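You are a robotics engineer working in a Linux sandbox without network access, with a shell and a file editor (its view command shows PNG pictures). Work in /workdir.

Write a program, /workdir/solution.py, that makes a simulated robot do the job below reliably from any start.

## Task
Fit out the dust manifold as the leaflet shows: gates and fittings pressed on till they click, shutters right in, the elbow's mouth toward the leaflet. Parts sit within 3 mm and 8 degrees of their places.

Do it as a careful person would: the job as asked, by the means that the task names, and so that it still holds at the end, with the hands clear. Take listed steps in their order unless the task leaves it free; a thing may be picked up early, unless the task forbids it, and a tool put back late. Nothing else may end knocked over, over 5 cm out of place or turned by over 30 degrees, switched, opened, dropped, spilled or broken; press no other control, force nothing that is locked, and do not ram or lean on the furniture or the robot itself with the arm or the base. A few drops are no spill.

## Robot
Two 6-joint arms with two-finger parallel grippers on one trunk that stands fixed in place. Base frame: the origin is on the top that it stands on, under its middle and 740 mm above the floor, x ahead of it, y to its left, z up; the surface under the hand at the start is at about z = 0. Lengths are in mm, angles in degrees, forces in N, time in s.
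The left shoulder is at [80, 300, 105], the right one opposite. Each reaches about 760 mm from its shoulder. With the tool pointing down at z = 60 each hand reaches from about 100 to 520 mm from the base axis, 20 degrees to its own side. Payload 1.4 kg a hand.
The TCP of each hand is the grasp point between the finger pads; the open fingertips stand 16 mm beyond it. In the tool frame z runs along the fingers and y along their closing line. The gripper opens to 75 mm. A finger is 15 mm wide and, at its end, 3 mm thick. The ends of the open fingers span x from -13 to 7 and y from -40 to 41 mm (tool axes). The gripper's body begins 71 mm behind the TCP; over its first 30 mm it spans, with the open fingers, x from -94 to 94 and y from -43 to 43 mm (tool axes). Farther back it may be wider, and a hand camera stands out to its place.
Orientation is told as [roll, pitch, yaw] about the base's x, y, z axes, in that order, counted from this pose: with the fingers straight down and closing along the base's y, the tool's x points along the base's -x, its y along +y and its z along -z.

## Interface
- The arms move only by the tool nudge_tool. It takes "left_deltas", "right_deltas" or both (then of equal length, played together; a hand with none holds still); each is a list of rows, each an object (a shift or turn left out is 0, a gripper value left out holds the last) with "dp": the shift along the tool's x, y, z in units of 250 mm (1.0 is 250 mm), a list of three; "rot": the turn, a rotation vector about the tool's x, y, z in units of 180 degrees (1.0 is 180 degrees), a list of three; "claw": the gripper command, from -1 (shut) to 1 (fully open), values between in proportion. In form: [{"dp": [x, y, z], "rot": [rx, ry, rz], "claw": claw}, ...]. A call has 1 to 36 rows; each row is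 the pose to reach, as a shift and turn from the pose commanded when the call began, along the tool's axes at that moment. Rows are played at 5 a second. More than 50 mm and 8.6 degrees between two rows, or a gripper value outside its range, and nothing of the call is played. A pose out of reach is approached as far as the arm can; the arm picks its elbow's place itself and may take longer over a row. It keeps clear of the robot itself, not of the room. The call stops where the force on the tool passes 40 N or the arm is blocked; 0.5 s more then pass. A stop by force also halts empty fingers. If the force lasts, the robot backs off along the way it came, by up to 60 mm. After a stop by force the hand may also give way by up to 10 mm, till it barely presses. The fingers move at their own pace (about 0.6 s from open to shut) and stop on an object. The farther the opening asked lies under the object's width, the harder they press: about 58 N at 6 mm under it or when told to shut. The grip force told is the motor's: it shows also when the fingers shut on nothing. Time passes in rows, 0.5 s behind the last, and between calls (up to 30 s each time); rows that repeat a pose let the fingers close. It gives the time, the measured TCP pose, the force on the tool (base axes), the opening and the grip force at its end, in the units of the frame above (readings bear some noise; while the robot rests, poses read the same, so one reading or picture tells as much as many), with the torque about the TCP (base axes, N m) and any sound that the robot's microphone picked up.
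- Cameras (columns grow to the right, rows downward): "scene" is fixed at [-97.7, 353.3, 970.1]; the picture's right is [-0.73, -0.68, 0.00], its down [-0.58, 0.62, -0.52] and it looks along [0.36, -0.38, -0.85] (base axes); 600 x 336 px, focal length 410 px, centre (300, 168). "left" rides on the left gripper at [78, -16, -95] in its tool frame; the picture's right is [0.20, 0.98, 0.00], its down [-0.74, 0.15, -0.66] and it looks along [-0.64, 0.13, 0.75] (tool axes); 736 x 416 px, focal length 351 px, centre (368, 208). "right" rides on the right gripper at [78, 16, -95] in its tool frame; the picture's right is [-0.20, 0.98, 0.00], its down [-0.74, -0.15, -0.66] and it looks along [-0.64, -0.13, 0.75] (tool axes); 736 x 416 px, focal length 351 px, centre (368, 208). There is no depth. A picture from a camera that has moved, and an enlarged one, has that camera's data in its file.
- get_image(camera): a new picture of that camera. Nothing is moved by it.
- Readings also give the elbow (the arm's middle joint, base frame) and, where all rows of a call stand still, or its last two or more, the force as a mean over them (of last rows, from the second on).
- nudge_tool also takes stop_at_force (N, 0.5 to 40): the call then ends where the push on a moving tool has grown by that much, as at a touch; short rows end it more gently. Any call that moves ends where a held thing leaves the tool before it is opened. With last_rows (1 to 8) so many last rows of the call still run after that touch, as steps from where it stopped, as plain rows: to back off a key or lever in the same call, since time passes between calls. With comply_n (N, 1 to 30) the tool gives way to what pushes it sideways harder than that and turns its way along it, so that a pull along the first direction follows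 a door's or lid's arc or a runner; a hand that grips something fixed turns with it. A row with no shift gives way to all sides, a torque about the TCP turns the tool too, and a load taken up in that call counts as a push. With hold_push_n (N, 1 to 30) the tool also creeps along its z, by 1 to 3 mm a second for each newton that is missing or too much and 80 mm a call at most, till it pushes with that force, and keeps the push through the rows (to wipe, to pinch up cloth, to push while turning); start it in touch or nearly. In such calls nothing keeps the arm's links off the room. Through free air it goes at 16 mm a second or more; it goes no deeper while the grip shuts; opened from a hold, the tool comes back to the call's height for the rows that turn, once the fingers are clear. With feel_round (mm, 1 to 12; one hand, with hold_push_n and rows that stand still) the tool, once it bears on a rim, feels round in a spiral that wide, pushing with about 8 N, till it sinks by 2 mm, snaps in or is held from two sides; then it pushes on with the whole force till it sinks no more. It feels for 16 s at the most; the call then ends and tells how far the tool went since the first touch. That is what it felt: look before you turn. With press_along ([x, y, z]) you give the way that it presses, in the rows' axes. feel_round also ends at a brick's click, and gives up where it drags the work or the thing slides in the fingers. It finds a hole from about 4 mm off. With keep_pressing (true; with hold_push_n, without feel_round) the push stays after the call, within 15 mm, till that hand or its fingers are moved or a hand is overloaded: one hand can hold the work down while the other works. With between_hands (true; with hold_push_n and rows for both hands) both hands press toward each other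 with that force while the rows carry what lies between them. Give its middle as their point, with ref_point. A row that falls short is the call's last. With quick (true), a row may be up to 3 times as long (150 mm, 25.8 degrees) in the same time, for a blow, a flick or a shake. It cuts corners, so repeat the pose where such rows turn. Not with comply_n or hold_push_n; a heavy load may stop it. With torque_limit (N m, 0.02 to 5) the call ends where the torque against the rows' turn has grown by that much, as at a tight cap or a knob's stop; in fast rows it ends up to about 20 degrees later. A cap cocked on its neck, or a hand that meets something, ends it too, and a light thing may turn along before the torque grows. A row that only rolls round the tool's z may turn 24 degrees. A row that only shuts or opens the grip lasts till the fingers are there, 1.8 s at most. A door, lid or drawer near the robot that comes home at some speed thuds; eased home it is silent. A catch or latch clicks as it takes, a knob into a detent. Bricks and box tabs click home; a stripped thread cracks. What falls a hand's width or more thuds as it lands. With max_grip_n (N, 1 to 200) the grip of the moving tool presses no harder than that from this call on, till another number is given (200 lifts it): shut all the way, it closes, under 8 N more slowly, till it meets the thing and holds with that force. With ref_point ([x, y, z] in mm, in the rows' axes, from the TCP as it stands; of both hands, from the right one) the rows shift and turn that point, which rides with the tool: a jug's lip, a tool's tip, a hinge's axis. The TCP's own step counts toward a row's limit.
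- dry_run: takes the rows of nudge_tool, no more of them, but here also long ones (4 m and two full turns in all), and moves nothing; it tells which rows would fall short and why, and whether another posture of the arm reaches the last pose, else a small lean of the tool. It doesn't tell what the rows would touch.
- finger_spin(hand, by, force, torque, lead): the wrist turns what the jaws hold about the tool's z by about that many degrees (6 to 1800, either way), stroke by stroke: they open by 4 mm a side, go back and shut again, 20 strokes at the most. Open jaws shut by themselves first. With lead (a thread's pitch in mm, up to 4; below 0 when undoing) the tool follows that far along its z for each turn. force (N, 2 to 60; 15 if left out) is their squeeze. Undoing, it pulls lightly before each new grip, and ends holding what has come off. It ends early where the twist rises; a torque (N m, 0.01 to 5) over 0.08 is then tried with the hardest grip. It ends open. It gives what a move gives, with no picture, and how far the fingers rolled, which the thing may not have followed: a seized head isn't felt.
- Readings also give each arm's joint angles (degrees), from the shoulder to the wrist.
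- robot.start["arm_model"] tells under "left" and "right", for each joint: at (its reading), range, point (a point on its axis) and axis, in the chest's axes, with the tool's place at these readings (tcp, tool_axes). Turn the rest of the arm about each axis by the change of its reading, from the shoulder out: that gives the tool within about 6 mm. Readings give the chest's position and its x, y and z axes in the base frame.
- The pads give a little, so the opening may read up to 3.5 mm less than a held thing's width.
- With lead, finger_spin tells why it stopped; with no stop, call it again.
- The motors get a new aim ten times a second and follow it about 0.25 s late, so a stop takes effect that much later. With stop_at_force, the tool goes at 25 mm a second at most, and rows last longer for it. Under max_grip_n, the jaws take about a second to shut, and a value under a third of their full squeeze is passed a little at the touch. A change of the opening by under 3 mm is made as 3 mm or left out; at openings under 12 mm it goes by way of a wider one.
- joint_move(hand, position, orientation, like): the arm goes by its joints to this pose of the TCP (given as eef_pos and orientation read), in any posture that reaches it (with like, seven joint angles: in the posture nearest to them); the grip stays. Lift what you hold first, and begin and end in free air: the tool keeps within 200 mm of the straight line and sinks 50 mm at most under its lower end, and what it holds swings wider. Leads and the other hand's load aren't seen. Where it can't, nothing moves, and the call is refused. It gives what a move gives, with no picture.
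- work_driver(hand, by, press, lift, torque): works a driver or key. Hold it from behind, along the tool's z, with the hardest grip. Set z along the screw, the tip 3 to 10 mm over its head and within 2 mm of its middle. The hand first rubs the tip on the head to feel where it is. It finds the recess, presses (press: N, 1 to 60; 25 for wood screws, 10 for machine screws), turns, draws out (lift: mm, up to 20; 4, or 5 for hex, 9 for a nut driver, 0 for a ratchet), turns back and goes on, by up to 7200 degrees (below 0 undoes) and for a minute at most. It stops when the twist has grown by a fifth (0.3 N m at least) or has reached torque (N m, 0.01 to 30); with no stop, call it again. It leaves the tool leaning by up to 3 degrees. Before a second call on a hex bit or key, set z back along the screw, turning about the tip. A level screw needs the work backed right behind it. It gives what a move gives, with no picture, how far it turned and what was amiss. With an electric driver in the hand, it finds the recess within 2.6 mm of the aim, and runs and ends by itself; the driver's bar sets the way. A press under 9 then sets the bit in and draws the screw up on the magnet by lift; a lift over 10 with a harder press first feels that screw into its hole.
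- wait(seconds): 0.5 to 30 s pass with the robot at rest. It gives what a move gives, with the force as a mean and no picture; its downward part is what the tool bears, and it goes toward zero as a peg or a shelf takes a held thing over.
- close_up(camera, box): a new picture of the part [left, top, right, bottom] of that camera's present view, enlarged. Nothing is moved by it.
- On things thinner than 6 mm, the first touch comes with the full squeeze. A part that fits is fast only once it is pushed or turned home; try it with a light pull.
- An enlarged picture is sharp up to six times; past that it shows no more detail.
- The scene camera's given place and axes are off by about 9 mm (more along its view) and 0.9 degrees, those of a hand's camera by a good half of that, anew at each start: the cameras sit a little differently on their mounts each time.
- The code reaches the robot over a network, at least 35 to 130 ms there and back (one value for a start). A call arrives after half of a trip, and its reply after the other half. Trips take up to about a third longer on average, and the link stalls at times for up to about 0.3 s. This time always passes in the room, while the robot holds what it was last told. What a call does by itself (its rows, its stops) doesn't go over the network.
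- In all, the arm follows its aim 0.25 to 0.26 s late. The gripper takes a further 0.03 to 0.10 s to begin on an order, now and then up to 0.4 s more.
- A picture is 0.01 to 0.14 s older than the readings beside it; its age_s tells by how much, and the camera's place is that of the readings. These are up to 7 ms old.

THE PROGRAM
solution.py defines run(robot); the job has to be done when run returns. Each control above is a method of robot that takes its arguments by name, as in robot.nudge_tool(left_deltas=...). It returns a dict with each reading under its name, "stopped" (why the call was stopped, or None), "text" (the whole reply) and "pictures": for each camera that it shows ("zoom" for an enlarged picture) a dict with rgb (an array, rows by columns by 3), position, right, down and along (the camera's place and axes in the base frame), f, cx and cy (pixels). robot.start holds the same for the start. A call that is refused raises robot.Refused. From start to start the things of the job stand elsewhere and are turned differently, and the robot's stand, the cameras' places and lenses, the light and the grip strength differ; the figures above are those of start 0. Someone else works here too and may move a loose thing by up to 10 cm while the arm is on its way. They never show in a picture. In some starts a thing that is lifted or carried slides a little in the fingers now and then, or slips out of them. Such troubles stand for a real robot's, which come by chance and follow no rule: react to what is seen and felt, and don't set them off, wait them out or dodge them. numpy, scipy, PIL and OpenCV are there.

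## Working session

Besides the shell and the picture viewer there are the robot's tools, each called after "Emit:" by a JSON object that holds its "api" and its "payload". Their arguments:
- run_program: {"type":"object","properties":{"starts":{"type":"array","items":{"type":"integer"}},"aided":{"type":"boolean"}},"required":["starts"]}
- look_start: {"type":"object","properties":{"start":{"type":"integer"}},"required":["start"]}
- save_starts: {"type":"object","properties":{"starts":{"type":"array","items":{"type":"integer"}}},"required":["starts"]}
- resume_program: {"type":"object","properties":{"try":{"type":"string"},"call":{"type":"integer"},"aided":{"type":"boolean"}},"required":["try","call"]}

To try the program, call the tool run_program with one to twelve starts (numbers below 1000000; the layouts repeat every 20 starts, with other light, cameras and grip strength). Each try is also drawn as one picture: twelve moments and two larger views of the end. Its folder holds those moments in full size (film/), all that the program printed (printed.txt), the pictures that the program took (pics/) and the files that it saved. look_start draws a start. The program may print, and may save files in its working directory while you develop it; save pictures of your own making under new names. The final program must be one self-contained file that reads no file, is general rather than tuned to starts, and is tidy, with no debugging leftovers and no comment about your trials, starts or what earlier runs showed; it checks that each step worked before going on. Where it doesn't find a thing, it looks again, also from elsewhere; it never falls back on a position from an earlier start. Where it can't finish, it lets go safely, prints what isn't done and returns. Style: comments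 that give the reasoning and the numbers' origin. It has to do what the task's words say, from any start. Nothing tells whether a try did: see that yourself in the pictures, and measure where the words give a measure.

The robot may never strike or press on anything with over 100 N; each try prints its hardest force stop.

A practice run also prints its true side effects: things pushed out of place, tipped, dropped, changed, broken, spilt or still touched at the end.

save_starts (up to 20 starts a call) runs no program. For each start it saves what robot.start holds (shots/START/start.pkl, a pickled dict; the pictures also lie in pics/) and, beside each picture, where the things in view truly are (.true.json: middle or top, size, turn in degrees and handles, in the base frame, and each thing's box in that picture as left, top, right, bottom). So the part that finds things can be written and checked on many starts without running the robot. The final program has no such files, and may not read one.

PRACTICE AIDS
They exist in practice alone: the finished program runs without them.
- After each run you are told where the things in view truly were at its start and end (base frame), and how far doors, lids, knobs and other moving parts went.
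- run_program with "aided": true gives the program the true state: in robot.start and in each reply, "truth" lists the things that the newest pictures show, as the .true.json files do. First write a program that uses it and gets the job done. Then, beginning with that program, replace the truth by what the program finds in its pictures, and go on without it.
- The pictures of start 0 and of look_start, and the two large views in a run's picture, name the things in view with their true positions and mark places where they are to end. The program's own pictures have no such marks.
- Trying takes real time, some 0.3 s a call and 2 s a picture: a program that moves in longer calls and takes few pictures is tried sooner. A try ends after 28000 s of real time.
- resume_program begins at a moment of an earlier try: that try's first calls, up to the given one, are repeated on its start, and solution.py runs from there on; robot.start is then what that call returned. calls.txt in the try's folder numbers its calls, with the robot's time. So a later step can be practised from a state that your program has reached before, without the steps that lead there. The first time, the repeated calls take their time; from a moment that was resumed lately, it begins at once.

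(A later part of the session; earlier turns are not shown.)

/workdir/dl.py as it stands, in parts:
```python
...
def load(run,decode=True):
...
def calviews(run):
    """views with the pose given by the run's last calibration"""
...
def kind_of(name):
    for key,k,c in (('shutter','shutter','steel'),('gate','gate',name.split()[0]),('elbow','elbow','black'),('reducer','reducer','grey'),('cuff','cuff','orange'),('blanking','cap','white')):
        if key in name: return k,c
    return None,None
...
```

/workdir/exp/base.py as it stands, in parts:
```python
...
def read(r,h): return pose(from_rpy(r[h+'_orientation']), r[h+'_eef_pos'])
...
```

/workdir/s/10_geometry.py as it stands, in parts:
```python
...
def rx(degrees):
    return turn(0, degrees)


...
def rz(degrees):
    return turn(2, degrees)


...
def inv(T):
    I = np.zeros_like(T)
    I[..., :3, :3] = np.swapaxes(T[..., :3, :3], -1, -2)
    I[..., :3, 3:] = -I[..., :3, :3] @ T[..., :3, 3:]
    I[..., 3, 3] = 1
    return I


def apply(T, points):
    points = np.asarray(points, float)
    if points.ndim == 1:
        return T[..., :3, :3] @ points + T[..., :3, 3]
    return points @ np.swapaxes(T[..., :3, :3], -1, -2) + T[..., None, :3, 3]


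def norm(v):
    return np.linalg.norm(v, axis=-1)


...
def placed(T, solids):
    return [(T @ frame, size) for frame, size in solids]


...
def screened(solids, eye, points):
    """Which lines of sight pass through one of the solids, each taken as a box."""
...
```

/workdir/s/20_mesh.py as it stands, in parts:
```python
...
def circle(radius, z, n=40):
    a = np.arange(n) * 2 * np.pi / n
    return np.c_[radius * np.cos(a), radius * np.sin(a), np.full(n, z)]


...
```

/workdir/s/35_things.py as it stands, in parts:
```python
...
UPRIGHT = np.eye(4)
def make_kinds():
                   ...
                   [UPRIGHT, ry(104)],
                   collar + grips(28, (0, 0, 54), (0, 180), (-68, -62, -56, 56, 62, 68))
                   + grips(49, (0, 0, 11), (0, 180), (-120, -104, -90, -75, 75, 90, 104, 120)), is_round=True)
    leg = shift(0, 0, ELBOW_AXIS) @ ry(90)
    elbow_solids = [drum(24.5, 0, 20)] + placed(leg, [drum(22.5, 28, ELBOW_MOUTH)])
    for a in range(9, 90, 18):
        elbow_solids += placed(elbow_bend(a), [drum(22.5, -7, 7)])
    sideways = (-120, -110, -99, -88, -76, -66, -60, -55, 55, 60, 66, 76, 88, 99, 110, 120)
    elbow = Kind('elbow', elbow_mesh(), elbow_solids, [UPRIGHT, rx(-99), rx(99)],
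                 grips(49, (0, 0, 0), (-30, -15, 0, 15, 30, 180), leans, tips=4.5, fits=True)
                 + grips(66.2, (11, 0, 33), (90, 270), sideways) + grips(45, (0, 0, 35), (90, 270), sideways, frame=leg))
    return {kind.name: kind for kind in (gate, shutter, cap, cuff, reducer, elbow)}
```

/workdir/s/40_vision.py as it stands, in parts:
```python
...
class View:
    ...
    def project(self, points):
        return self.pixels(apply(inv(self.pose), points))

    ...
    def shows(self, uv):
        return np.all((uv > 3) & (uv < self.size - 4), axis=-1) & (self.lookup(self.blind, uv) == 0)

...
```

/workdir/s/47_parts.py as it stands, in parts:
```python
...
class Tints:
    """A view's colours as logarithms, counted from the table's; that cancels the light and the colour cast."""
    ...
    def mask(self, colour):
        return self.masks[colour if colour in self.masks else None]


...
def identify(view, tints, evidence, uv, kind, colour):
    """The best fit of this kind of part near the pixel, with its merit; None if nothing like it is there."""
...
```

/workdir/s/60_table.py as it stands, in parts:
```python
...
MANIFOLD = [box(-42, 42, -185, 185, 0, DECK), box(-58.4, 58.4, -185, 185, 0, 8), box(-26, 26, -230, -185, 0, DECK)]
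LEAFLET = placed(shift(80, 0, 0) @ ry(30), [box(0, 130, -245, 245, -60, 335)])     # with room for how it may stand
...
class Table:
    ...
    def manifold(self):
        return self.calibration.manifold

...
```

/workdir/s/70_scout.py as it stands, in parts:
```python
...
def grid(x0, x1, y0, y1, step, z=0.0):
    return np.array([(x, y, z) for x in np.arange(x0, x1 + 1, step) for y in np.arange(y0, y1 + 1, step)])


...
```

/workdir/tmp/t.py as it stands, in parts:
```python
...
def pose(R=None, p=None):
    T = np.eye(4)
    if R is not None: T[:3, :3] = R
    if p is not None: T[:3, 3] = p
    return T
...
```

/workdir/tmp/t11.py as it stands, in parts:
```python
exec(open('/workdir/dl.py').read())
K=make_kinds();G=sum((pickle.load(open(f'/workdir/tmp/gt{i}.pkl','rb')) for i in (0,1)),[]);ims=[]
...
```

View /workdir/tmp/m.png

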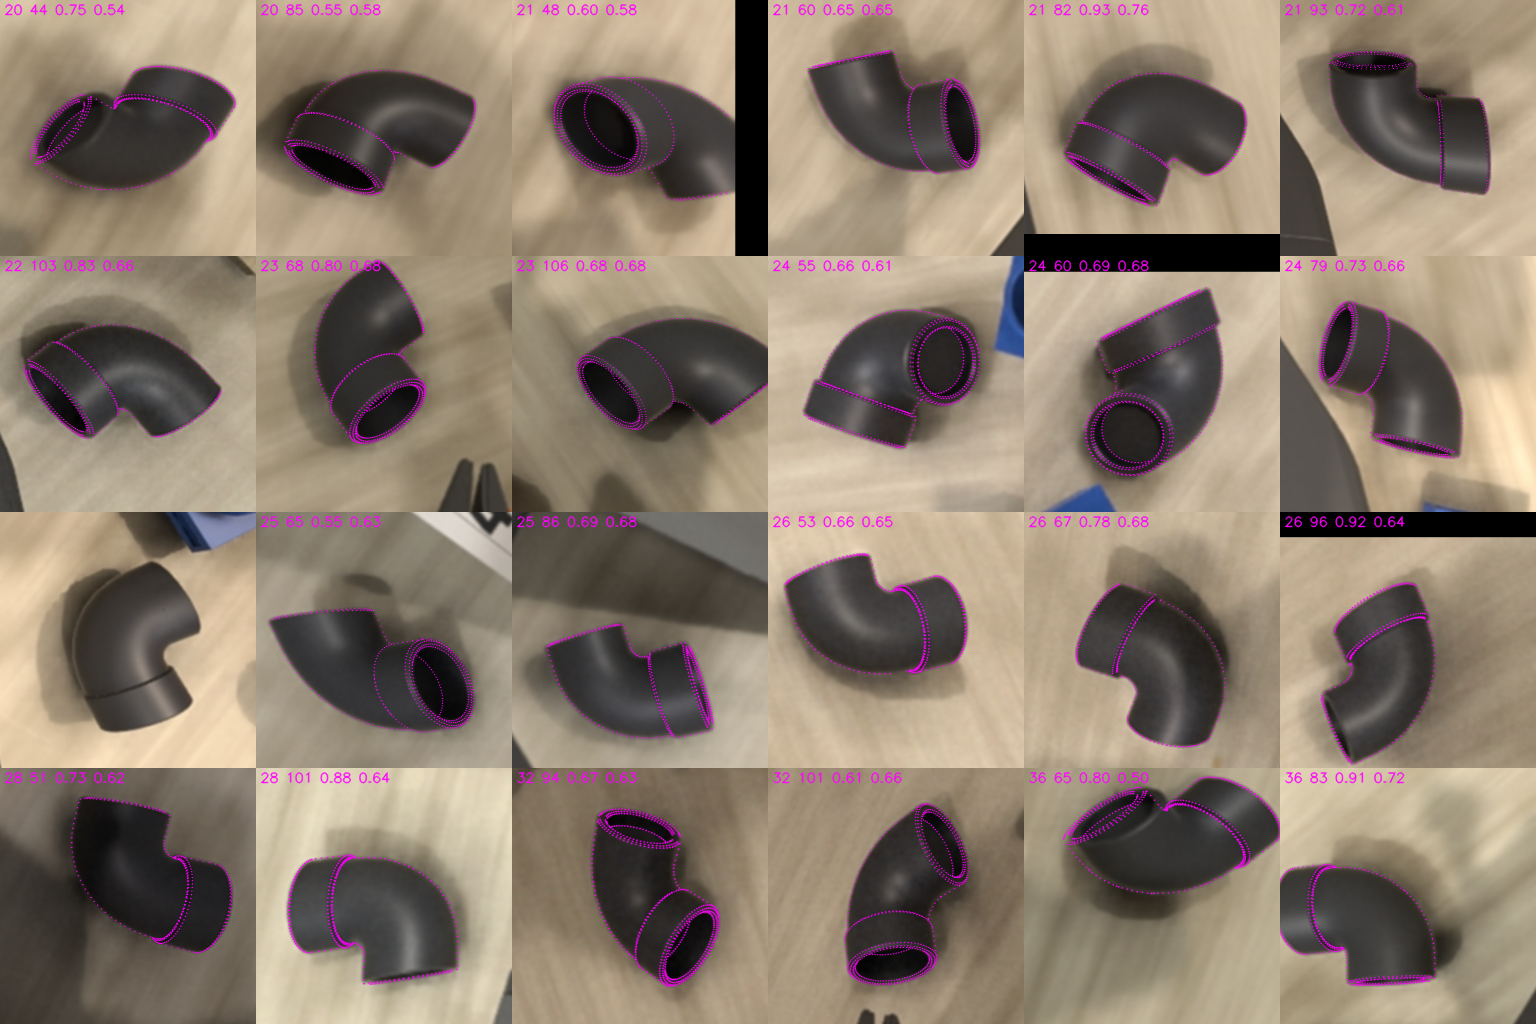

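```bash
cd /workdir && python3 - <<'E'
p='/workdir/s/35_things.py';t=open(p).read()
t=t.replace("[UPRIGHT, rx(-99), rx(99)]","[UPRIGHT, rx(-99) @ rz(-11), rx(99) @ rz(11)]")
open(p,'w').write(t)
exec(open('/workdir/dl.py').read())
for R in make_kinds()['elbow'].rests: print(np.degrees(np.arcsin(R[2,:3])),apply(R,make_kinds()['elbow'].mesh.middle))
E
cat > tmp/t12.py <<'E'
exec(open('/workdir/dl.py').read())
K=make_kinds();out=[]
for run in sys.argv[2:]:
    V=calviews('012_start'+run)
    for v in V:
        pts=grid(120,560,-380,380,12)+(0,v.manifold[1,3],0);uv=v.project(pts);ok=v.shows(uv)&(apply(inv(v.pose),pts)[:,2]>50)&~screened(placed(v.manifold,MANIFOLD+LEAFLET),v.pose[:3,3],pts)
        if ok.sum()<20: continue
        T=Tints(v,uv[ok])
        for t in v.things:
            k,c=kind_of(t['name'])
            if not k: continue
            ring=np.array(t['centre'])+circle(45,0,12)
            if not (v.shows(v.project(ring)).all() and apply(inv(v.pose),t['centre'])[2]>50 and norm(v.pose[:3,3]-t['centre'])<520): continue
            if screened(placed(v.manifold,MANIFOLD+LEAFLET),v.pose[:3,3],ring).mean()>.3: continue
            ev=(T.mask(c)*2.-1).astype(np.float32)*(v.blind==0)
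            f=identify(v,T,ev,v.project(np.array(t['centre'])),K[k],c)
            o=dict(run=run,n=v.n,k=k,c=c,arm=v.arm,t=t,bare=v.info['bare'],side=v.side,merit=0,pose=None)
            if f: 
                mid=apply(f.pose,K[k].mesh.middle)
                o.update(pose=f.pose,d=mid-t['centre'],cam=apply(inv(v.pose),mid),merit=f.merit,score=f.score,outline=f.outline)
            out.append(o)
pickle.dump(out,open(f'tmp/gt{sys.argv[1]}.pkl','wb'))
E
(python3 tmp/t12.py 0 20 21 22 23 24 & python3 tmp/t12.py 1 25 26 28 32 36; wait); python3 - <<'E'
exec(open('/workdir/dl.py').read())
G=sum((pickle.load(open(f'/workdir/tmp/gt{i}.pkl','rb')) for i in (0,1)),[])
for k in ('gate','shutter','cap','cuff','reducer','elbow'):
    g=[g for g in G if g['k']==k];print(k,len(g),np.percentile([x['merit'] for x in g],[2,5,10,25,50,75,95]))
for run in ('23','36'):
  for g in G:
    if g['run']==run and g['merit']>.4: print(run,g['n'],g['arm'],g['k'],g['t']['centre'][:2],g['d'],np.round(g['bare']))
E
```

```text
[ 0.  0. 90.] [ 0.    0.   37.25]
[ 10.86 -75.82  -9.  ] [ 0.    0.   23.55]
[10.86 75.82 -9.  ] [ 0.    0.   23.55]
gate 160 [0.65 0.72 0.81 0.91 1.01 1.08 1.19]
shutter 105 [0.   0.49 0.65 0.79 0.95 1.08 1.26]
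cap 24 [0.31 0.68 0.74 0.79 0.88 0.93 1.05]
cuff 27 [0.69 0.73 0.83 0.98 1.05 1.14 1.25]
reducer 20 [0.   0.   0.43 0.6  0.73 0.83 0.97]
elbow 33 [0.44 0.72 0.76 0.92 0.96 1.03 1.14]
23 14 left elbow [465.0, 301.0] [13.51 -1.96 -2.74] [ -74.  -25.  113.   78.   53. -113.]
23 14 left cuff [330.0, 297.0] [13.67 -2.32 -1.04] [ -74.  -25.  113.   78.   53. -113.]
23 14 left gate [279.0, -148.0] [13.54 -4.66 -2.43] [ -74.  -25.  113.   78.   53. -113.]
23 21 left gate [290.0, 148.0] [15.18 -3.29 -2.38] [ -52.   23.   69.   84.   27. -106.]
23 21 left gate [154.0, 183.0] [14.11 -2.   -3.6 ] [ -52.   23.   69.   84.   27. -106.]
23 24 left gate [290.0, 148.0] [14.4  -4.54 -3.43] [-66.  21.  97.  65.  55. -89.]
23 26 left gate [290.0, 148.0] [14.21 -1.03 -1.7 ] [-61.  28.  76.  82.  46. -84.]
23 46 right shutter [192.0, -36.0] [13.86 -4.67 -2.81] [ 32.   2.  88.  68.  -1. 112.]
23 46 right gate [279.0, -148.0] [15.13 -5.85 -1.7 ] [ 32.   2.  88.  68.  -1. 112.]
23 51 right shutter [262.0, 51.0] [13.48 -1.11 -4.52] [ 80.  35.  58.  82. -32.  99.]
23 51 right shutter [192.0, -36.0] [12.82 -0.55 -1.02] [ 80.  35.  58.  82. -32.  99.]
23 51 right shutter [238.0, 305.0] [12.78  4.12 -1.9 ] [ 80.  35.  58.  82. -32.  99.]
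23 51 right cuff [330.0, 297.0] [14.33  1.16  0.99] [ 80.  35.  58.  82. -32.  99.]
23 56 right shutter [262.0, 51.0] [ 9.72 -7.88 -2.13] [ -35.  -25.  128.   72.   43. -113.]
23 56 right shutter [192.0, -36.0] [ 7.14 -4.97 -3.32] [ -35.  -25.  128.   72.   43. -113.]
23 56 right cap [417.0, -376.0] [ 8.81 -7.28 -2.56] [ -35.  -25.  128.   72.   43. -113.]
23 56 right gate [279.0, -148.0] [ 9.45 -7.85 -0.77] [ -35.  -25.  128.   72.   43. -113.]
23 68 left shutter [262.0, 51.0] [19.39 -1.68 -0.03] [ 44. -10. 119.  68. -55. 107.]
23 68 left elbow [465.0, 301.0] [21.25  0.53 -1.03] [ 44. -10. 119.  68. -55. 107.]
23 68 left gate [290.0, 148.0] [19.43  0.35  0.9 ] [ 44. -10. 119.  68. -55. 107.]
23 68 left gate [154.0, 183.0] [18.64  1.39  1.82] [ 44. -10. 119.  68. -55. 107.]
23 71 left shutter [266.0, -397.0] [ 4.64 -4.71 -4.85] [-43.  31.  66.  64. -55. 110.]
23 71 left reducer [531.0, -282.0] [ 5.82 -6.31 -3.77] [-43.  31.  66.  64. -55. 110.]
23 71 left cap [417.0, -376.0] [ 4.61 -4.2  -4.09] [-43.  31.  66.  64. -55. 110.]
23 79 right shutter [266.0, -397.0] [ 3.63 -8.7  -5.96] [-43.   2.  81.  79.  13. -95.]
23 82 right shutter [238.0, 305.0] [14.04  6.28 -2.02] [  54.   33.   85.   41.   57. -102.]
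23 82 right cuff [330.0, 297.0] [14.74  2.32  2.2 ] [  54.   33.   85.   41.   57. -102.]
23 85 right gate [279.0, -148.0] [12.18 -3.06 -0.75] [ 18. -13. 116.  58.  35. -69.]
23 90 left gate [290.0, 148.0] [18.91 -1.32  1.14] [ 41.  12.  88.  70. -57. 112.]
23 96 right reducer [531.0, -282.0] [  7.68 -10.34  -0.73] [ -26.   11.   80.   64.   40. -112.]
23 96 right gate [215.0, -250.0] [ 9.59 -9.29 -4.03] [ -26.   11.   80.   64.   40. -112.]
23 96 right gate [279.0, -148.0] [ 11.22 -10.81  -3.96] [ -26.   11.   80.   64.   40. -112.]
23 106 left elbow [465.0, 301.0] [19.83 -1.31 -0.3 ] [ -22.   -3.  118.   73.   46. -111.]
36 14 left elbow [511.0, 126.0] [-0.42 26.83 -3.49] [ -65.   -1.   86.   84.   44. -112.]
36 14 left gate [388.0, -116.0] [14.16 19.4  -2.56] [ -65.   -1.   86.   84.   44. -112.]
36 21 right shutter [254.0, -187.0] [16.16 20.82 -3.7 ] [ -56.  -42.  111.   77.   53. -101.]
36 21 right gate [378.0, -280.0] [23.14 27.89 -1.54] [ -56.  -42.  111.   77.   53. -101.]
36 21 right gate [388.0, -116.0] [10.98 29.67  1.41] [ -56.  -42.  111.   77.   53. -101.]
36 32 left gate [388.0, -116.0] [12.53 18.75 -0.1 ] [ -76.   39.   43.   68.   49. -103.]
36 35 left gate [388.0, -116.0] [12.5  17.11 -2.86] [ -60.   22.   77.   38.   19. -109.]
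36 42 left gate [388.0, -116.0] [14.2  19.41 -1.21] [ -52.    6.  106.   13.    6. -112.]
36 49 right shutter [254.0, -187.0] [16.09 11.92 -4.77] [ -54.  -40.  123.   65.   56. -112.]
36 49 right gate [388.0, -116.0] [11.53 19.21 -2.24] [ -54.  -40.  123.   65.   56. -112.]
36 49 right gate [227.0, -106.0] [10.47  8.05 -0.45] [ -54.  -40.  123.   65.   56. -112.]
36 53 right gate [388.0, -116.0] [13.86 17.77 -1.66] [ 23.   9.  83.  82. -24.   4.]
36 59 right gate [388.0, -116.0] [13.1  19.3  -1.76] [-7. -2. 90. 78. 10. 39.]
36 62 right gate [378.0, -280.0] [24.19 18.57 -2.9 ] [ 19.  -1.  91.  72.  -1. -55.]
36 65 right shutter [146.0, 18.0] [ 1.11  3.65 -1.12] [ 32.  12.  81.  82.  38. -97.]
36 65 right elbow [511.0, 126.0] [-3.06 30.37 -1.88] [ 32.  12.  81.  82.  38. -97.]
36 68 right shutter [254.0, -187.0] [21.88  2.73 -3.17] [-88. -17. 126.  79.  55. -80.]
36 68 right gate [378.0, -280.0] [26.49  9.79 -6.41] [-88. -17. 126.  79.  55. -80.]
36 68 right shutter [250.0, -340.0] [31.01  4.13 -4.24] [-88. -17. 126.  79.  55. -80.]
36 71 right shutter [146.0, 18.0] [ 1.78  4.07 -1.32] [  47.   20.   67.   64.   26. -109.]
36 71 right cuff [132.0, 141.0] [-5.68  5.06  4.8 ] [  47.   20.   67.   64.   26. -109.]
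36 75 right cap [55.0, -459.0] [34.84 -4.67  2.05] [-33. -23. 110.  83. -22. 106.]
36 83 right elbow [511.0, 126.0] [ 2.12 30.68  0.66] [ 49.  23.  79.  67. -35. 106.]
36 83 right gate [388.0, -116.0] [16.58 20.54  0.95] [ 49.  23.  79.  67. -35. 106.]
36 88 right shutter [254.0, -187.0] [24.6   2.49 -1.81] [ -82.  -11.  112.   84.   26. -104.]
36 88 right shutter [250.0, -340.0] [33.82  6.4  -5.17] [ -82.  -11.  112.   84.   26. -104.]
36 91 right gate [227.0, -106.0] [12.36 10.87 -0.11] [  18.   19.   63.   82.   27. -104.]
36 103 left shutter [146.0, 18.0] [-2.86  2.83 -2.45] [ 38.  -6. 108.  84. -50.  67.]
36 103 left cuff [132.0, 141.0] [-8.32  4.37 -0.88] [ 38.  -6. 108.  84. -50.  67.]
36 110 right gate [270.0, -490.0] [39.41  2.56 -3.09] [-126.  -38.  136.   72.   44. -104.]
36 110 right shutter [250.0, -340.0] [31.36  1.75 -3.52] [-126.  -38.  136.   72.   44. -104.]
36 120 right shutter [267.0, -640.0] [47.76  6.42 -0.48] [-50. -15. 120.  82. -32.  92.]
36 120 right cap [55.0, -459.0] [35.45 -5.9   2.24] [-50. -15. 120.  82. -32.  92.]
36 123 right cuff [132.0, 141.0] [-5.64  2.06  1.22] [  34.    8.   96.   82.   59. -109.]
```

```bash
cd /workdir && ls && wc -l s/*.py d/*.py && cat build.sh && cat s/10_geometry.py s/20_mesh.py
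```

```text
__pycache__
build.sh
d
dl.py
dump.py
exp
lib.py
mont.py
pics
runs
s
shots
solution.py
src
start0
tmp
  186 s/10_geometry.py
   83 s/20_mesh.py
   64 s/30_gripper.py
  131 s/35_things.py
  145 s/40_vision.py
   51 s/45_manifold.py
   94 s/47_parts.py
  249 s/50_arm.py
  135 s/60_table.py
   90 s/70_scout.py
   48 d/dev.py
   21 d/dry.py
    0 d/fake.py
   10 d/survey.py
 1307 total
#!/bin/bash
# usage: build.sh [dev files...]   (no args: final build)
cd /workdir
cat s/*.py > solution.py
for f in "$@"; do cat d/$f.py >> solution.py; done
python3 -m py_compile solution.py && wc solution.py
import itertools

import cv2
import numpy as np
from scipy.optimize import least_squares
from scipy.spatial.transform import Rotation


# ---------------------------------------------------------------------------------------------
# Poses: 4 x 4 matrices (or stacks of them), in mm and degrees.

def turn(axis, degrees):
    a = np.radians(degrees)
    T = np.tile(np.eye(4), np.shape(a) + (1, 1))
    i, j = (axis + 1) % 3, (axis + 2) % 3
    T[..., i, i], T[..., i, j], T[..., j, i], T[..., j, j] = np.cos(a), -np.sin(a), np.sin(a), np.cos(a)
    return T


def rx(degrees):
    return turn(0, degrees)


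def ry(degrees):
    return turn(1, degrees)


def rz(degrees):
    return turn(2, degrees)


def shift(x, y, z):
    T = np.tile(np.eye(4), np.broadcast(x, y, z).shape + (1, 1))
    T[..., 0, 3], T[..., 1, 3], T[..., 2, 3] = x, y, z
    return T


def inv(T):
    I = np.zeros_like(T)
    I[..., :3, :3] = np.swapaxes(T[..., :3, :3], -1, -2)
    I[..., :3, 3:] = -I[..., :3, :3] @ T[..., :3, 3:]
    I[..., 3, 3] = 1
    return I


def apply(T, points):
    points = np.asarray(points, float)
    if points.ndim == 1:
        return T[..., :3, :3] @ points + T[..., :3, 3]
    return points @ np.swapaxes(T[..., :3, :3], -1, -2) + T[..., None, :3, 3]


def norm(v):
    return np.linalg.norm(v, axis=-1)


def unit(v):
    return v / np.maximum(norm(v), 1e-9)[..., None]


def dot(a, b):
    return np.einsum('...i,...i->...', a, b)


def rotvec(T):
    return Rotation.from_matrix(T[..., :3, :3]).as_rotvec(degrees=True)


def twist(change, pivot):
    """The motion that turns by the rotation vector change[3:] about the pivot and shifts by change[:3]."""
    T = np.eye(4)
    T[:3, :3] = Rotation.from_rotvec(change[3:], degrees=True).as_matrix()
    T[:3, 3] = pivot + change[:3] - T[:3, :3] @ pivot
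    return T


def between(A, B, point=(0, 0, 0)):
    """How a point of pose A shifts, and how A turns, on the way to pose B."""
    return np.r_[apply(B, point) - apply(A, point), rotvec(B @ inv(A))]


def heading(v):
    return np.degrees(np.arctan2(v[..., 1], v[..., 0]))


def wrapped(degrees):
    return (degrees + 180) % 360 - 180


# ---------------------------------------------------------------------------------------------
# Solids, for keeping clear of things: (frame, half sizes in x, y, z, rounding about z).

def box(x0, x1, y0, y1, z0, z1):
    return shift((x0 + x1) / 2, (y0 + y1) / 2, (z0 + z1) / 2), ((x1 - x0) / 2, (y1 - y0) / 2, (z1 - z0) / 2, 0)


def drum(radius, z0, z1):
    return shift(0, 0, (z0 + z1) / 2), (0, 0, (z1 - z0) / 2, radius)


def placed(T, solids):
    return [(T @ frame, size) for frame, size in solids]


def clearance(solids, balls):
    """The gap between each ball (x, y, z, radius) and the nearest solid; gaps over 60 mm are told as 60."""
    flat = balls.reshape(-1, 4)
    gap = np.full(len(flat), 60.0)
    for frame, (a, b, c, rounding) in solids:
        near = np.flatnonzero(norm(flat[:, :3] - frame[:3, 3]) - flat[:, 3] < 60 + np.hypot(np.hypot(a, b) + rounding, c))
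        if len(near):
            p = np.abs((flat[near, :3] - frame[:3, 3]) @ frame[:3, :3]) - (a, b, c)
            out = np.maximum(p, 0)
            side = np.hypot(out[:, 0], out[:, 1]) + np.minimum(np.maximum(p[:, 0], p[:, 1]), 0) - rounding
            d = np.hypot(np.maximum(side, 0), out[:, 2]) + np.minimum(np.maximum(side, p[:, 2]), 0)
            gap[near] = np.minimum(gap[near], d - flat[near, 3])
    return gap.reshape(balls.shape[:-1])


def screened(solids, eye, points):
    """Which lines of sight pass through one of the solids, each taken as a box."""
    hit = np.zeros(np.broadcast(eye[..., 0], points[..., 0]).shape, bool)
    for frame, (a, b, c, rounding) in solids:
        half = np.array([a + 0.9 * rounding, b + 0.9 * rounding, c])
        start, way = (eye - frame[:3, 3]) @ frame[:3, :3], (points - eye) @ frame[:3, :3] + 1e-9
        t0, t1 = (-half - start) / way, (half - start) / way
        hit |= np.maximum(np.minimum(t0, t1).max(-1), 0) < np.minimum(np.maximum(t0, t1).min(-1), 1)
    return hit


def carried(T, balls):
    points = apply(T, balls[:, :3])
    return np.concatenate([points, np.broadcast_to(balls[:, 3:], points.shape[:-1] + (1,))], axis=-1)


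# ---------------------------------------------------------------------------------------------
# The arms' links. Lengths and ranges are those of robot.start["arm_model"]; side is 1 for the
# left arm and -1 for the right, and the six angles count the same way on both.

DOWN = np.diag([-1.0, 1.0, -1.0, 1.0])          # the tool pointing straight down
JOINT_AXES = (2, 1, 1, 1, 0, 2)
LOWEST = np.array([-148.0, -88, 36, -88, -88, -118])     # the elbow is kept well short of straight
HIGHEST = np.array([148.0, 118, 175, 88, 88, 118])


def links(side, q):
    """The frames behind each of the six joints, and the tool's."""
    q = np.moveaxis(np.asarray(q, float), -1, 0)
    base = shift(60, 300 * side, 105) @ rz(q[0])
    upper = base @ shift(20, 0, 0) @ ry(q[1])
    fore = upper @ shift(0, 0, 264) @ ry(q[2] - 90)
    wrist = fore @ shift(245, 0, 60) @ ry(q[3] - 90)
    knuckle = wrist @ shift(0, 0, -74) @ rx(q[4])
    hand = knuckle @ rz(q[5])
    return base, upper, fore, wrist, knuckle, hand, hand @ DOWN @ shift(44, 0, 166.3)


def tool_pose(side, q):
    return links(side, q)[-1]


def joint_angles(side, T):
    """The joint angles that put the tool at T, elbow up; NaN where it is out of reach."""
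    w = apply(T, (-44, 0, -166.3)) - (60, 300 * side, 105)
    swing = heading(w)
    M = rz(-swing) @ T @ DOWN
    pitch = np.arctan2(M[..., 0, 2], M[..., 2, 2])
    r, z = np.hypot(w[..., 0], w[..., 1]) - 20 + 74 * np.sin(pitch), w[..., 2] + 74 * np.cos(pitch)
    upper, fore = 264.0, np.hypot(245, 60)
    cosine = (r * r + z * z - upper ** 2 - fore ** 2) / (2 * upper * fore)
    bend = np.arccos(np.where(np.abs(cosine) <= 1, cosine, np.nan))
    lift = np.arctan2(r, z) - np.arctan2(fore * np.sin(bend), upper + fore * np.cos(bend))
    elbow = bend + np.arctan2(60, 245)
    rest = [lift, elbow, pitch + np.pi - lift - elbow, np.arcsin(np.clip(-M[..., 1, 2], -1, 1)),
            np.arctan2(M[..., 1, 0], M[..., 1, 1])]
    return np.stack([swing] + [np.degrees(a) for a in rest], axis=-1)


def jacobian(side, q, point):
    """Shift (mm) and turn (degrees) of a point that rides on the tool, per degree of each joint."""
    frames = links(side, q)
    axes = np.array([frame[:3, k] for frame, k in zip(frames, JOINT_AXES)])
    arms = np.array([point - frame[:3, 3] for frame in frames[:6]])
    return np.r_[np.radians(np.cross(axes, arms)).T, axes.T]


# ---------------------------------------------------------------------------------------------
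# Meshes, for finding things in pictures by their edges. A skin is (corners, triangles).

def loft(rings, caps=False):
    """A skin over closed rings of equally many points; each runs anticlockwise about the way to the next."""
    rings = np.asarray(rings, float)
    count, n = rings.shape[:2]
    faces = []
    for i in range(count - 1):
        for j in range(n):
            a, b = i * n + j, i * n + (j + 1) % n
            faces += [(a, b, b + n), (a, b + n, a + n)]
    if caps:
        last = (count - 1) * n
        faces += [(0, j + 1, j) for j in range(1, n - 1)] + [(last, last + j, last + j + 1) for j in range(1, n - 1)]
    return rings.reshape(-1, 3), np.array(faces)


def circle(radius, z, n=40):
    a = np.arange(n) * 2 * np.pi / n
    return np.c_[radius * np.cos(a), radius * np.sin(a), np.full(n, z)]


def lathe(profile, n=40):
    return loft([circle(radius, z, n) for radius, z in profile])


def block(x0, x1, y0, y1, z0, z1):
    return loft([[(x0, y0, z), (x1, y0, z), (x1, y1, z), (x0, y1, z)] for z in (z0, z1)], caps=True)


def moved(T, skin):
    return apply(T, skin[0]), skin[1]


class Mesh:
    """Triangles, which hide things, and short pieces of their edges, which show in a picture."""

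    def __init__(self, *skins, piece=3.2):
        triangles, pieces = [], []
        for corners, faces in skins:
            tri = corners[faces]
            normals = np.cross(tri[:, 1] - tri[:, 0], tri[:, 2] - tri[:, 0])
            real = norm(normals) > 1e-6
            triangles.append(tri[real])
            edges = {}
            for t, normal in zip(np.round(tri[real], 4), unit(normals[real])):
                for i in range(3):
                    edges.setdefault(tuple(sorted((tuple(t[i]), tuple(t[i - 1])))), []).append(normal)
            for ends, normals in edges.items():
                flatness = normals[0] @ normals[1] if len(normals) > 1 else -1.0
                if flatness < 0.99999:
                    a, b = np.array(ends)
                    count = int(np.ceil(norm(b - a) / piece))
                    rest = np.r_[unit(b - a), normals[0], normals[-1], flatness]
                    pieces += [np.r_[a + (b - a) * (k + 0.5) / count, rest] for k in range(count)]
        self.triangles = tri = np.concatenate(triangles)
        self.normals = np.cross(tri[:, 1] - tri[:, 0], tri[:, 2] - tri[:, 0])
        e = np.array(pieces)
        self.at, self.along, self.one_side, self.other_side = e[:, 0:3], e[:, 3:6], e[:, 6:9], e[:, 9:12]
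        self.crease = e[:, 12] < 0.94           # a bend of over 20 degrees shows as a step in the shading
        self.corners = np.unique(np.round(tri.reshape(-1, 3), 3), axis=0)
        self.skin = tri.reshape(-1, 3), np.arange(3 * len(tri)).reshape(-1, 3)
        self.middle = (self.corners.min(0) + self.corners.max(0)) / 2

    def facing(self, M):
        """The triangles that face a camera, in its frame; M is the mesh's pose in that frame."""
        tri = apply(M, self.triangles[dot(inv(M)[:3, 3] - self.triangles[:, 0], self.normals) > 0])
        return tri[tri[:, :, 2].min(1) > 5]


def covered(rays, depths, triangles):
    """Which of a camera's rays (x / z, y / z) meet a triangle nearer than the given depths."""
    if not len(triangles) or not len(rays):
        return np.zeros(len(rays), bool)
    flat = triangles[:, :, :2] / triangles[:, :, 2:]
    triangles = triangles[np.all((flat.max(1) > rays.min(0)) & (flat.min(1) < rays.max(0)), axis=1)]
    weights = np.linalg.inv(triangles[np.abs(np.linalg.det(triangles)) > 1e-3]).astype(np.float32)
    rays = np.c_[rays, np.ones(len(rays))].astype(np.float32)
    a, b, c = (rays @ weights[:, :, k].T for k in range(3))
    return np.any((np.minimum(np.minimum(a, b), c) >= 0) & ((a + b + c) * depths[:, None] > 1), axis=1)
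```

```bash
cd /workdir && cat s/30_gripper.py s/35_things.py
```

```text
# ---------------------------------------------------------------------------------------------
# The gripper in the tool's frame, as measured in its own and in the other hand's camera. The
# right gripper is the mirror image of the left.

FINGER_BACK = np.array([(-63, -94), (-60, -94), (-52, -74.3), (-40, -54.7), (-25, -39.3), (-10, -24.6),
                        (5, -14.0), (16, -3.7)])        # (z, x) along the edge that is far from the camera


def finger_rings(side, opening, near):
    """Cross sections of the finger that is nearer to the camera, or of the other one."""
    base = [(-63, 24.2), (-54.5, 23.6)] if near else [(-60.5, 21.8), (-47.9, 20.8)]
    outer = np.array(base + [(-12.1, 7.1), (16, 2.7)])
    rings = []
    for z in sorted(set(outer[:, 0]) | set(FINGER_BACK[2:, 0])):
        x0, x1 = np.interp(z, *FINGER_BACK.T), np.interp(z, [-60, 16], [9.3, 7])
        y0, y1 = np.interp(z, [-52, -10], [3.7, 0]), np.interp(z, *outer.T)
        y2 = min(y1, y0 + np.interp(z, [-60, -50, 16], [21, 9, 2]))
        ring = np.array([(x0, y0, z), (x1, y0, z), (x1, y1, z), (x0, y2, z)]) + (0, opening / 2, 0)
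        rings.append((ring * (1, -1, 1))[::-1] if near == (side > 0) else ring)
    return rings


def finger_skins(side, opening):
    return [loft(finger_rings(side, opening, near), caps=True) for near in (True, False)]


def gripper_skins(side, opening):
    """All of the gripper that its camera can see: the fingers, the far finger's rack and the palm."""
    rack = sorted((side * (opening / 2 - 37), side * (opening / 2 + 26)))
    return finger_skins(side, opening) + [block(-94, 11, *rack, -72, -60), block(-90, 4, -46, 46, -100, -68)]


def gripper_balls(side, opening):
    """Points on the fingers' faces, and balls that fill the palm, the motors and the camera on its stalk."""
    balls = []
    for z in (16, 11, 5, -3, -12, -25, -40, -52, -62):
        x0 = np.interp(z, *FINGER_BACK.T)
        faces = np.interp(z, [-52, -10], [3.7, 0]), np.interp(z, [-54, -12, 16], [24, 7.1, 2.7])
        balls += [(x, s * (y + opening / 2), z, 0) for x in np.linspace(x0, 7.5, int(2 - x0 / 11))
                  for y in faces for s in (1, -1)]
    balls += [(x, y, -74, 12) for x in (-80, -55, -30, -5) for y in (-32, 0, 32)]
    balls += [(-44, 0, z, 33) for z in (-100, -135, -170)] + [(-82, 0, -100, 20)]
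    balls += [(86, -18 * side, -105, 18)] + [(x, -x / 5 * side, x / 8 - 118, 10) for x in (0, 20, 40, 60)]
    return np.array(balls, float)


def arm_balls(side, q):
    """Balls that fill the arm from the middle of its upper link to the wrist's motor."""
    _, upper, fore, wrist = links(side, q)[:4]
    return np.concatenate([
        carried(upper, np.array([(0, 0, z, 45.0) for z in (110, 160, 210, 264)])),
        carried(fore, np.array([(x, 0, 60, 42.0) for x in (20, 75, 130, 185, 245)])),
        carried(wrist, np.array([(0, 0, -40, 36.0), (62, 0, -74, 42.0), (55, 0, -30, 30.0)]))], axis=-2)


def arm_solids(side, q):
    """Solids round an arm: its foot and upper link, as wide as dry_run keeps the hand off them, and the rest."""
    _, upper, fore, wrist, _, _, tool = links(side, q)
    near = placed(shift(60, 300 * side, 0), [drum(50, 0, 140), box(-35, 40, -110, 110, 0, 66)])
    near += placed(upper, [drum(48, -45, 300)])
    far = placed(fore, [box(-35, 280, -45, 45, -35, 100)]) + placed(wrist, [box(-40, 105, -45, 45, -115, 35)])
    return near, far + placed(tool, [box(-100, 20, -62, 62, -205, 16), box(20, 105, -40, 40, -125, -85)])


# ---------------------------------------------------------------------------------------------
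# The things of the job. Their sizes were measured in close-up pictures. Each part's frame has z
# up and x toward the leaflet when the part is fitted, and its origin at the part's foot.

PORTS = ('red', 'yellow', 'green', 'blue')      # from the robot's left to its right
PITCH, DECK, RING = 90.0, 54.5, 15.8            # between ports; the manifold's top; a port's collar
GATE_BODY, GATE_TOP, SLOT = (15.1, 31.9), 49.25, 23.3
CHAMFER = 1.2


def rim(inner, outer, z):
    return [(outer, z - CHAMFER), (outer - CHAMFER, z), (inner + CHAMFER, z), (inner, z - CHAMFER)]


def socket(depth):
    """The profile of a fitting's foot, from its inner roof round to its outer wall."""
    return [(0, depth), (20.4, depth), (20.4, CHAMFER), (20.4 + CHAMFER, 0), (24.5 - CHAMFER, 0), (24.5, CHAMFER)]


def port(colour):
    return shift(0, (1.5 - PORTS.index(colour)) * PITCH, DECK)


def manifold_mesh():
    collar = lathe([(24.7, 0)] + rim(19.7, 24.7, RING) + [(19.7, 1.8)])
    mesh = Mesh(block(-42, 42, -185, 185, 8, DECK), block(-58.4, 58.4, -185, 185, 0, 8),
                *[moved(port(colour), collar) for colour in PORTS])
    mesh.middle = np.array([0, 0, DECK])
    return mesh


def gate_mesh():
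    def ring(x, half_width, z0, z1):
        return [(x, -half_width, z0), (x, half_width, z0), (x, half_width, z1), (x, -half_width, z1)]
    throat = (23.4, SLOT - 2.4, SLOT + 2.4)
    body = loft([ring(-18, *throat), ring(-28.6, *throat), ring(-30, 24.6, SLOT - 3.75, SLOT + 3.75),
                 ring(-30, 28, *GATE_BODY), ring(30, 28, *GATE_BODY)], caps=True)
    upper = [(20.05, GATE_BODY[1])] + rim(16, 20.05, GATE_TOP) + [(16, GATE_BODY[1])]
    lower = [(16, GATE_BODY[0])] + [(r, -z) for r, z in rim(16, 20.05, 0)[::-1]] + [(20.05, GATE_BODY[0])]
    return Mesh(body, lathe(upper), lathe(lower))


ELBOW_BEND, ELBOW_AXIS, ELBOW_MOUTH = 30.6, 52.0, 44.1


def elbow_bend(degrees):
    return shift(ELBOW_BEND, 0, ELBOW_AXIS - ELBOW_BEND) @ ry(degrees) @ shift(-ELBOW_BEND, 0, 0)


def elbow_mesh():
    mouth = shift(ELBOW_MOUTH, 0, ELBOW_AXIS) @ ry(90)
    rings = [circle(22.5, 20, 32)] + [apply(elbow_bend(a), circle(22.5, 0, 32)) for a in np.linspace(0, 90, 11)]
    rings += [apply(mouth, circle(r, z, 32)) for r, z in ((22.5, -0.8), (21.7, 0), (18.8, 0), (18, -0.8), (18, -7.5), (0, -7.5))]
    return Mesh(lathe(socket(18) + [(24.5, 18.8), (23.3, 20), (22.5, 20)]), loft(rings))


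def grips(width, centre, turns, leans, frame=np.eye(4), tips=None, fits=False):
    """Tool poses in a part's frame: (pose, width of what is gripped, lean, fit to put the part in by).

    The fingers close along y turned by each of turns, and lean from straight down toward x. The
    pads' middle, 8 mm from the fingertips, lies on centre, or so high that the tips reach down to tips.
    """
    found = []
    for lean in leans:
        s, c = np.sin(np.radians(lean)), np.cos(np.radians(lean))
        z = centre[2] if tips is None else tips + 8 * c + max(8 * s, -3 * s)
        found += [(frame @ shift(centre[0], centre[1], z) @ rz(a) @ ry(-lean) @ DOWN @ shift(1, 0, -8), width, lean, fits)
                  for a in turns]
    return found


class Kind:
    """One kind of part: how it looks, what room it takes, how it can lie, and how it can be gripped."""

    def __init__(self, name, mesh, solids, rests, holds, is_round=False):
        self.name, self.mesh, self.solids, self.is_round = name, mesh, solids, is_round
        # Each rest is a pose on the table, with the part's middle over the origin.
        self.rests = []
        for R in rests:
            x, y, _ = apply(R, mesh.middle)
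            self.rests.append(shift(-x, -y, -apply(R, mesh.corners)[:, 2].min()) @ R)
        spaced = np.unique(np.floor(mesh.at / 9), axis=0, return_index=True)[1]
        self.balls = np.c_[mesh.at[spaced], np.zeros(len(spaced))]
        holds = [hold for hold in holds if self.can_reach(*hold[:2])]
        self.grip, self.width, self.lean, self.fits = (np.array(column) for column in zip(*holds))

    def can_reach(self, grip, width):
        """Whether the open fingers get to a grip, and can shut there, without meeting the part elsewhere."""
        way = grip @ shift(0, 0, -np.array([0, 10, 25, 45]))
        return (clearance(self.solids, carried(way, gripper_balls(1, opening_for(width)))).min() > 1
                and clearance(self.solids, carried(grip, gripper_balls(1, width))).min() > -1.5)


def opening_for(width):
    return min(75.0, width + 20)


ALL_ROUND, SQUARE = range(0, 360, 15), (0, 90, 180, 270)
UPRIGHT = np.eye(4)


def make_kinds():
    leans = (-25, -12, 0, 12, 22, 30, 37)
    collar = grips(49, (0, 0, 0), ALL_ROUND, leans, tips=4.5, fits=True)
    gate = Kind('gate', gate_mesh(), [box(-30, 30, -28, 28, *GATE_BODY), drum(20, 0, GATE_TOP)], [UPRIGHT],
                grips(56, (0, 0, 0), [0], leans, tips=12, fits=True)
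                + grips(40, (0, 0, 0), ALL_ROUND, leans, tips=GATE_BODY[1] + 2.5))
    shutter = Kind('shutter', Mesh(block(0, 76, -23, 23, 0, 4), block(0, 12, -12.8, 12.8, 4, 20)),
                   [box(0, 76, -23, 23, 0, 4), box(0, 12, -12.8, 12.8, 4, 20)], [UPRIGHT],
                   grips(25.6, (6, 0, 0), [0], leans, tips=6.5, fits=True) + grips(25.6, (6, 0, 0), [180], leans, tips=6.5)
                   + grips(12, (6, 0, 0), (90, 270), leans, tips=6.5))
    cap = Kind('cap', Mesh(lathe(socket(18) + [(24.5, 22.8), (23.3, 24), (0, 24)])), [drum(24.5, 0, 24)],
               [UPRIGHT], collar, is_round=True)
    cuff_profile = [(18, 18)] + socket(18)[1:] + [(24.5, 18.8), (23.3, 20), (23.3, 51.5), (22, 53.8), (18, 53.8), (18, 18)]
    cuff = Kind('cuff', Mesh(lathe(cuff_profile)), [drum(24.5, 0, 20), drum(23.3, 0, 54)], [UPRIGHT], collar, is_round=True)
    reducer_profile = socket(18) + [(24.5, 20), (14, 42.4), (14, 62), (11, 62), (11, 42), (0, 42)]
    reducer = Kind('reducer', Mesh(lathe(reducer_profile)), [drum(24.5, 0, 22), drum(22, 22, 29), drum(18.5, 29, 37), drum(14, 37, 62)],
                   [UPRIGHT, ry(104)],
                   collar + grips(28, (0, 0, 54), (0, 180), (-68, -62, -56, 56, 62, 68))
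                   + grips(49, (0, 0, 11), (0, 180), (-120, -104, -90, -75, 75, 90, 104, 120)), is_round=True)
    leg = shift(0, 0, ELBOW_AXIS) @ ry(90)
    elbow_solids = [drum(24.5, 0, 20)] + placed(leg, [drum(22.5, 28, ELBOW_MOUTH)])
    for a in range(9, 90, 18):
        elbow_solids += placed(elbow_bend(a), [drum(22.5, -7, 7)])
    sideways = (-120, -110, -99, -88, -76, -66, -60, -55, 55, 60, 66, 76, 88, 99, 110, 120)
    elbow = Kind('elbow', elbow_mesh(), elbow_solids, [UPRIGHT, rx(-99) @ rz(-11), rx(99) @ rz(11)],
                 grips(49, (0, 0, 0), (-30, -15, 0, 15, 30, 180), leans, tips=4.5, fits=True)
                 + grips(66.2, (11, 0, 33), (90, 270), sideways) + grips(45, (0, 0, 35), (90, 270), sideways, frame=leg))
    return {kind.name: kind for kind in (gate, shutter, cap, cuff, reducer, elbow)}
```

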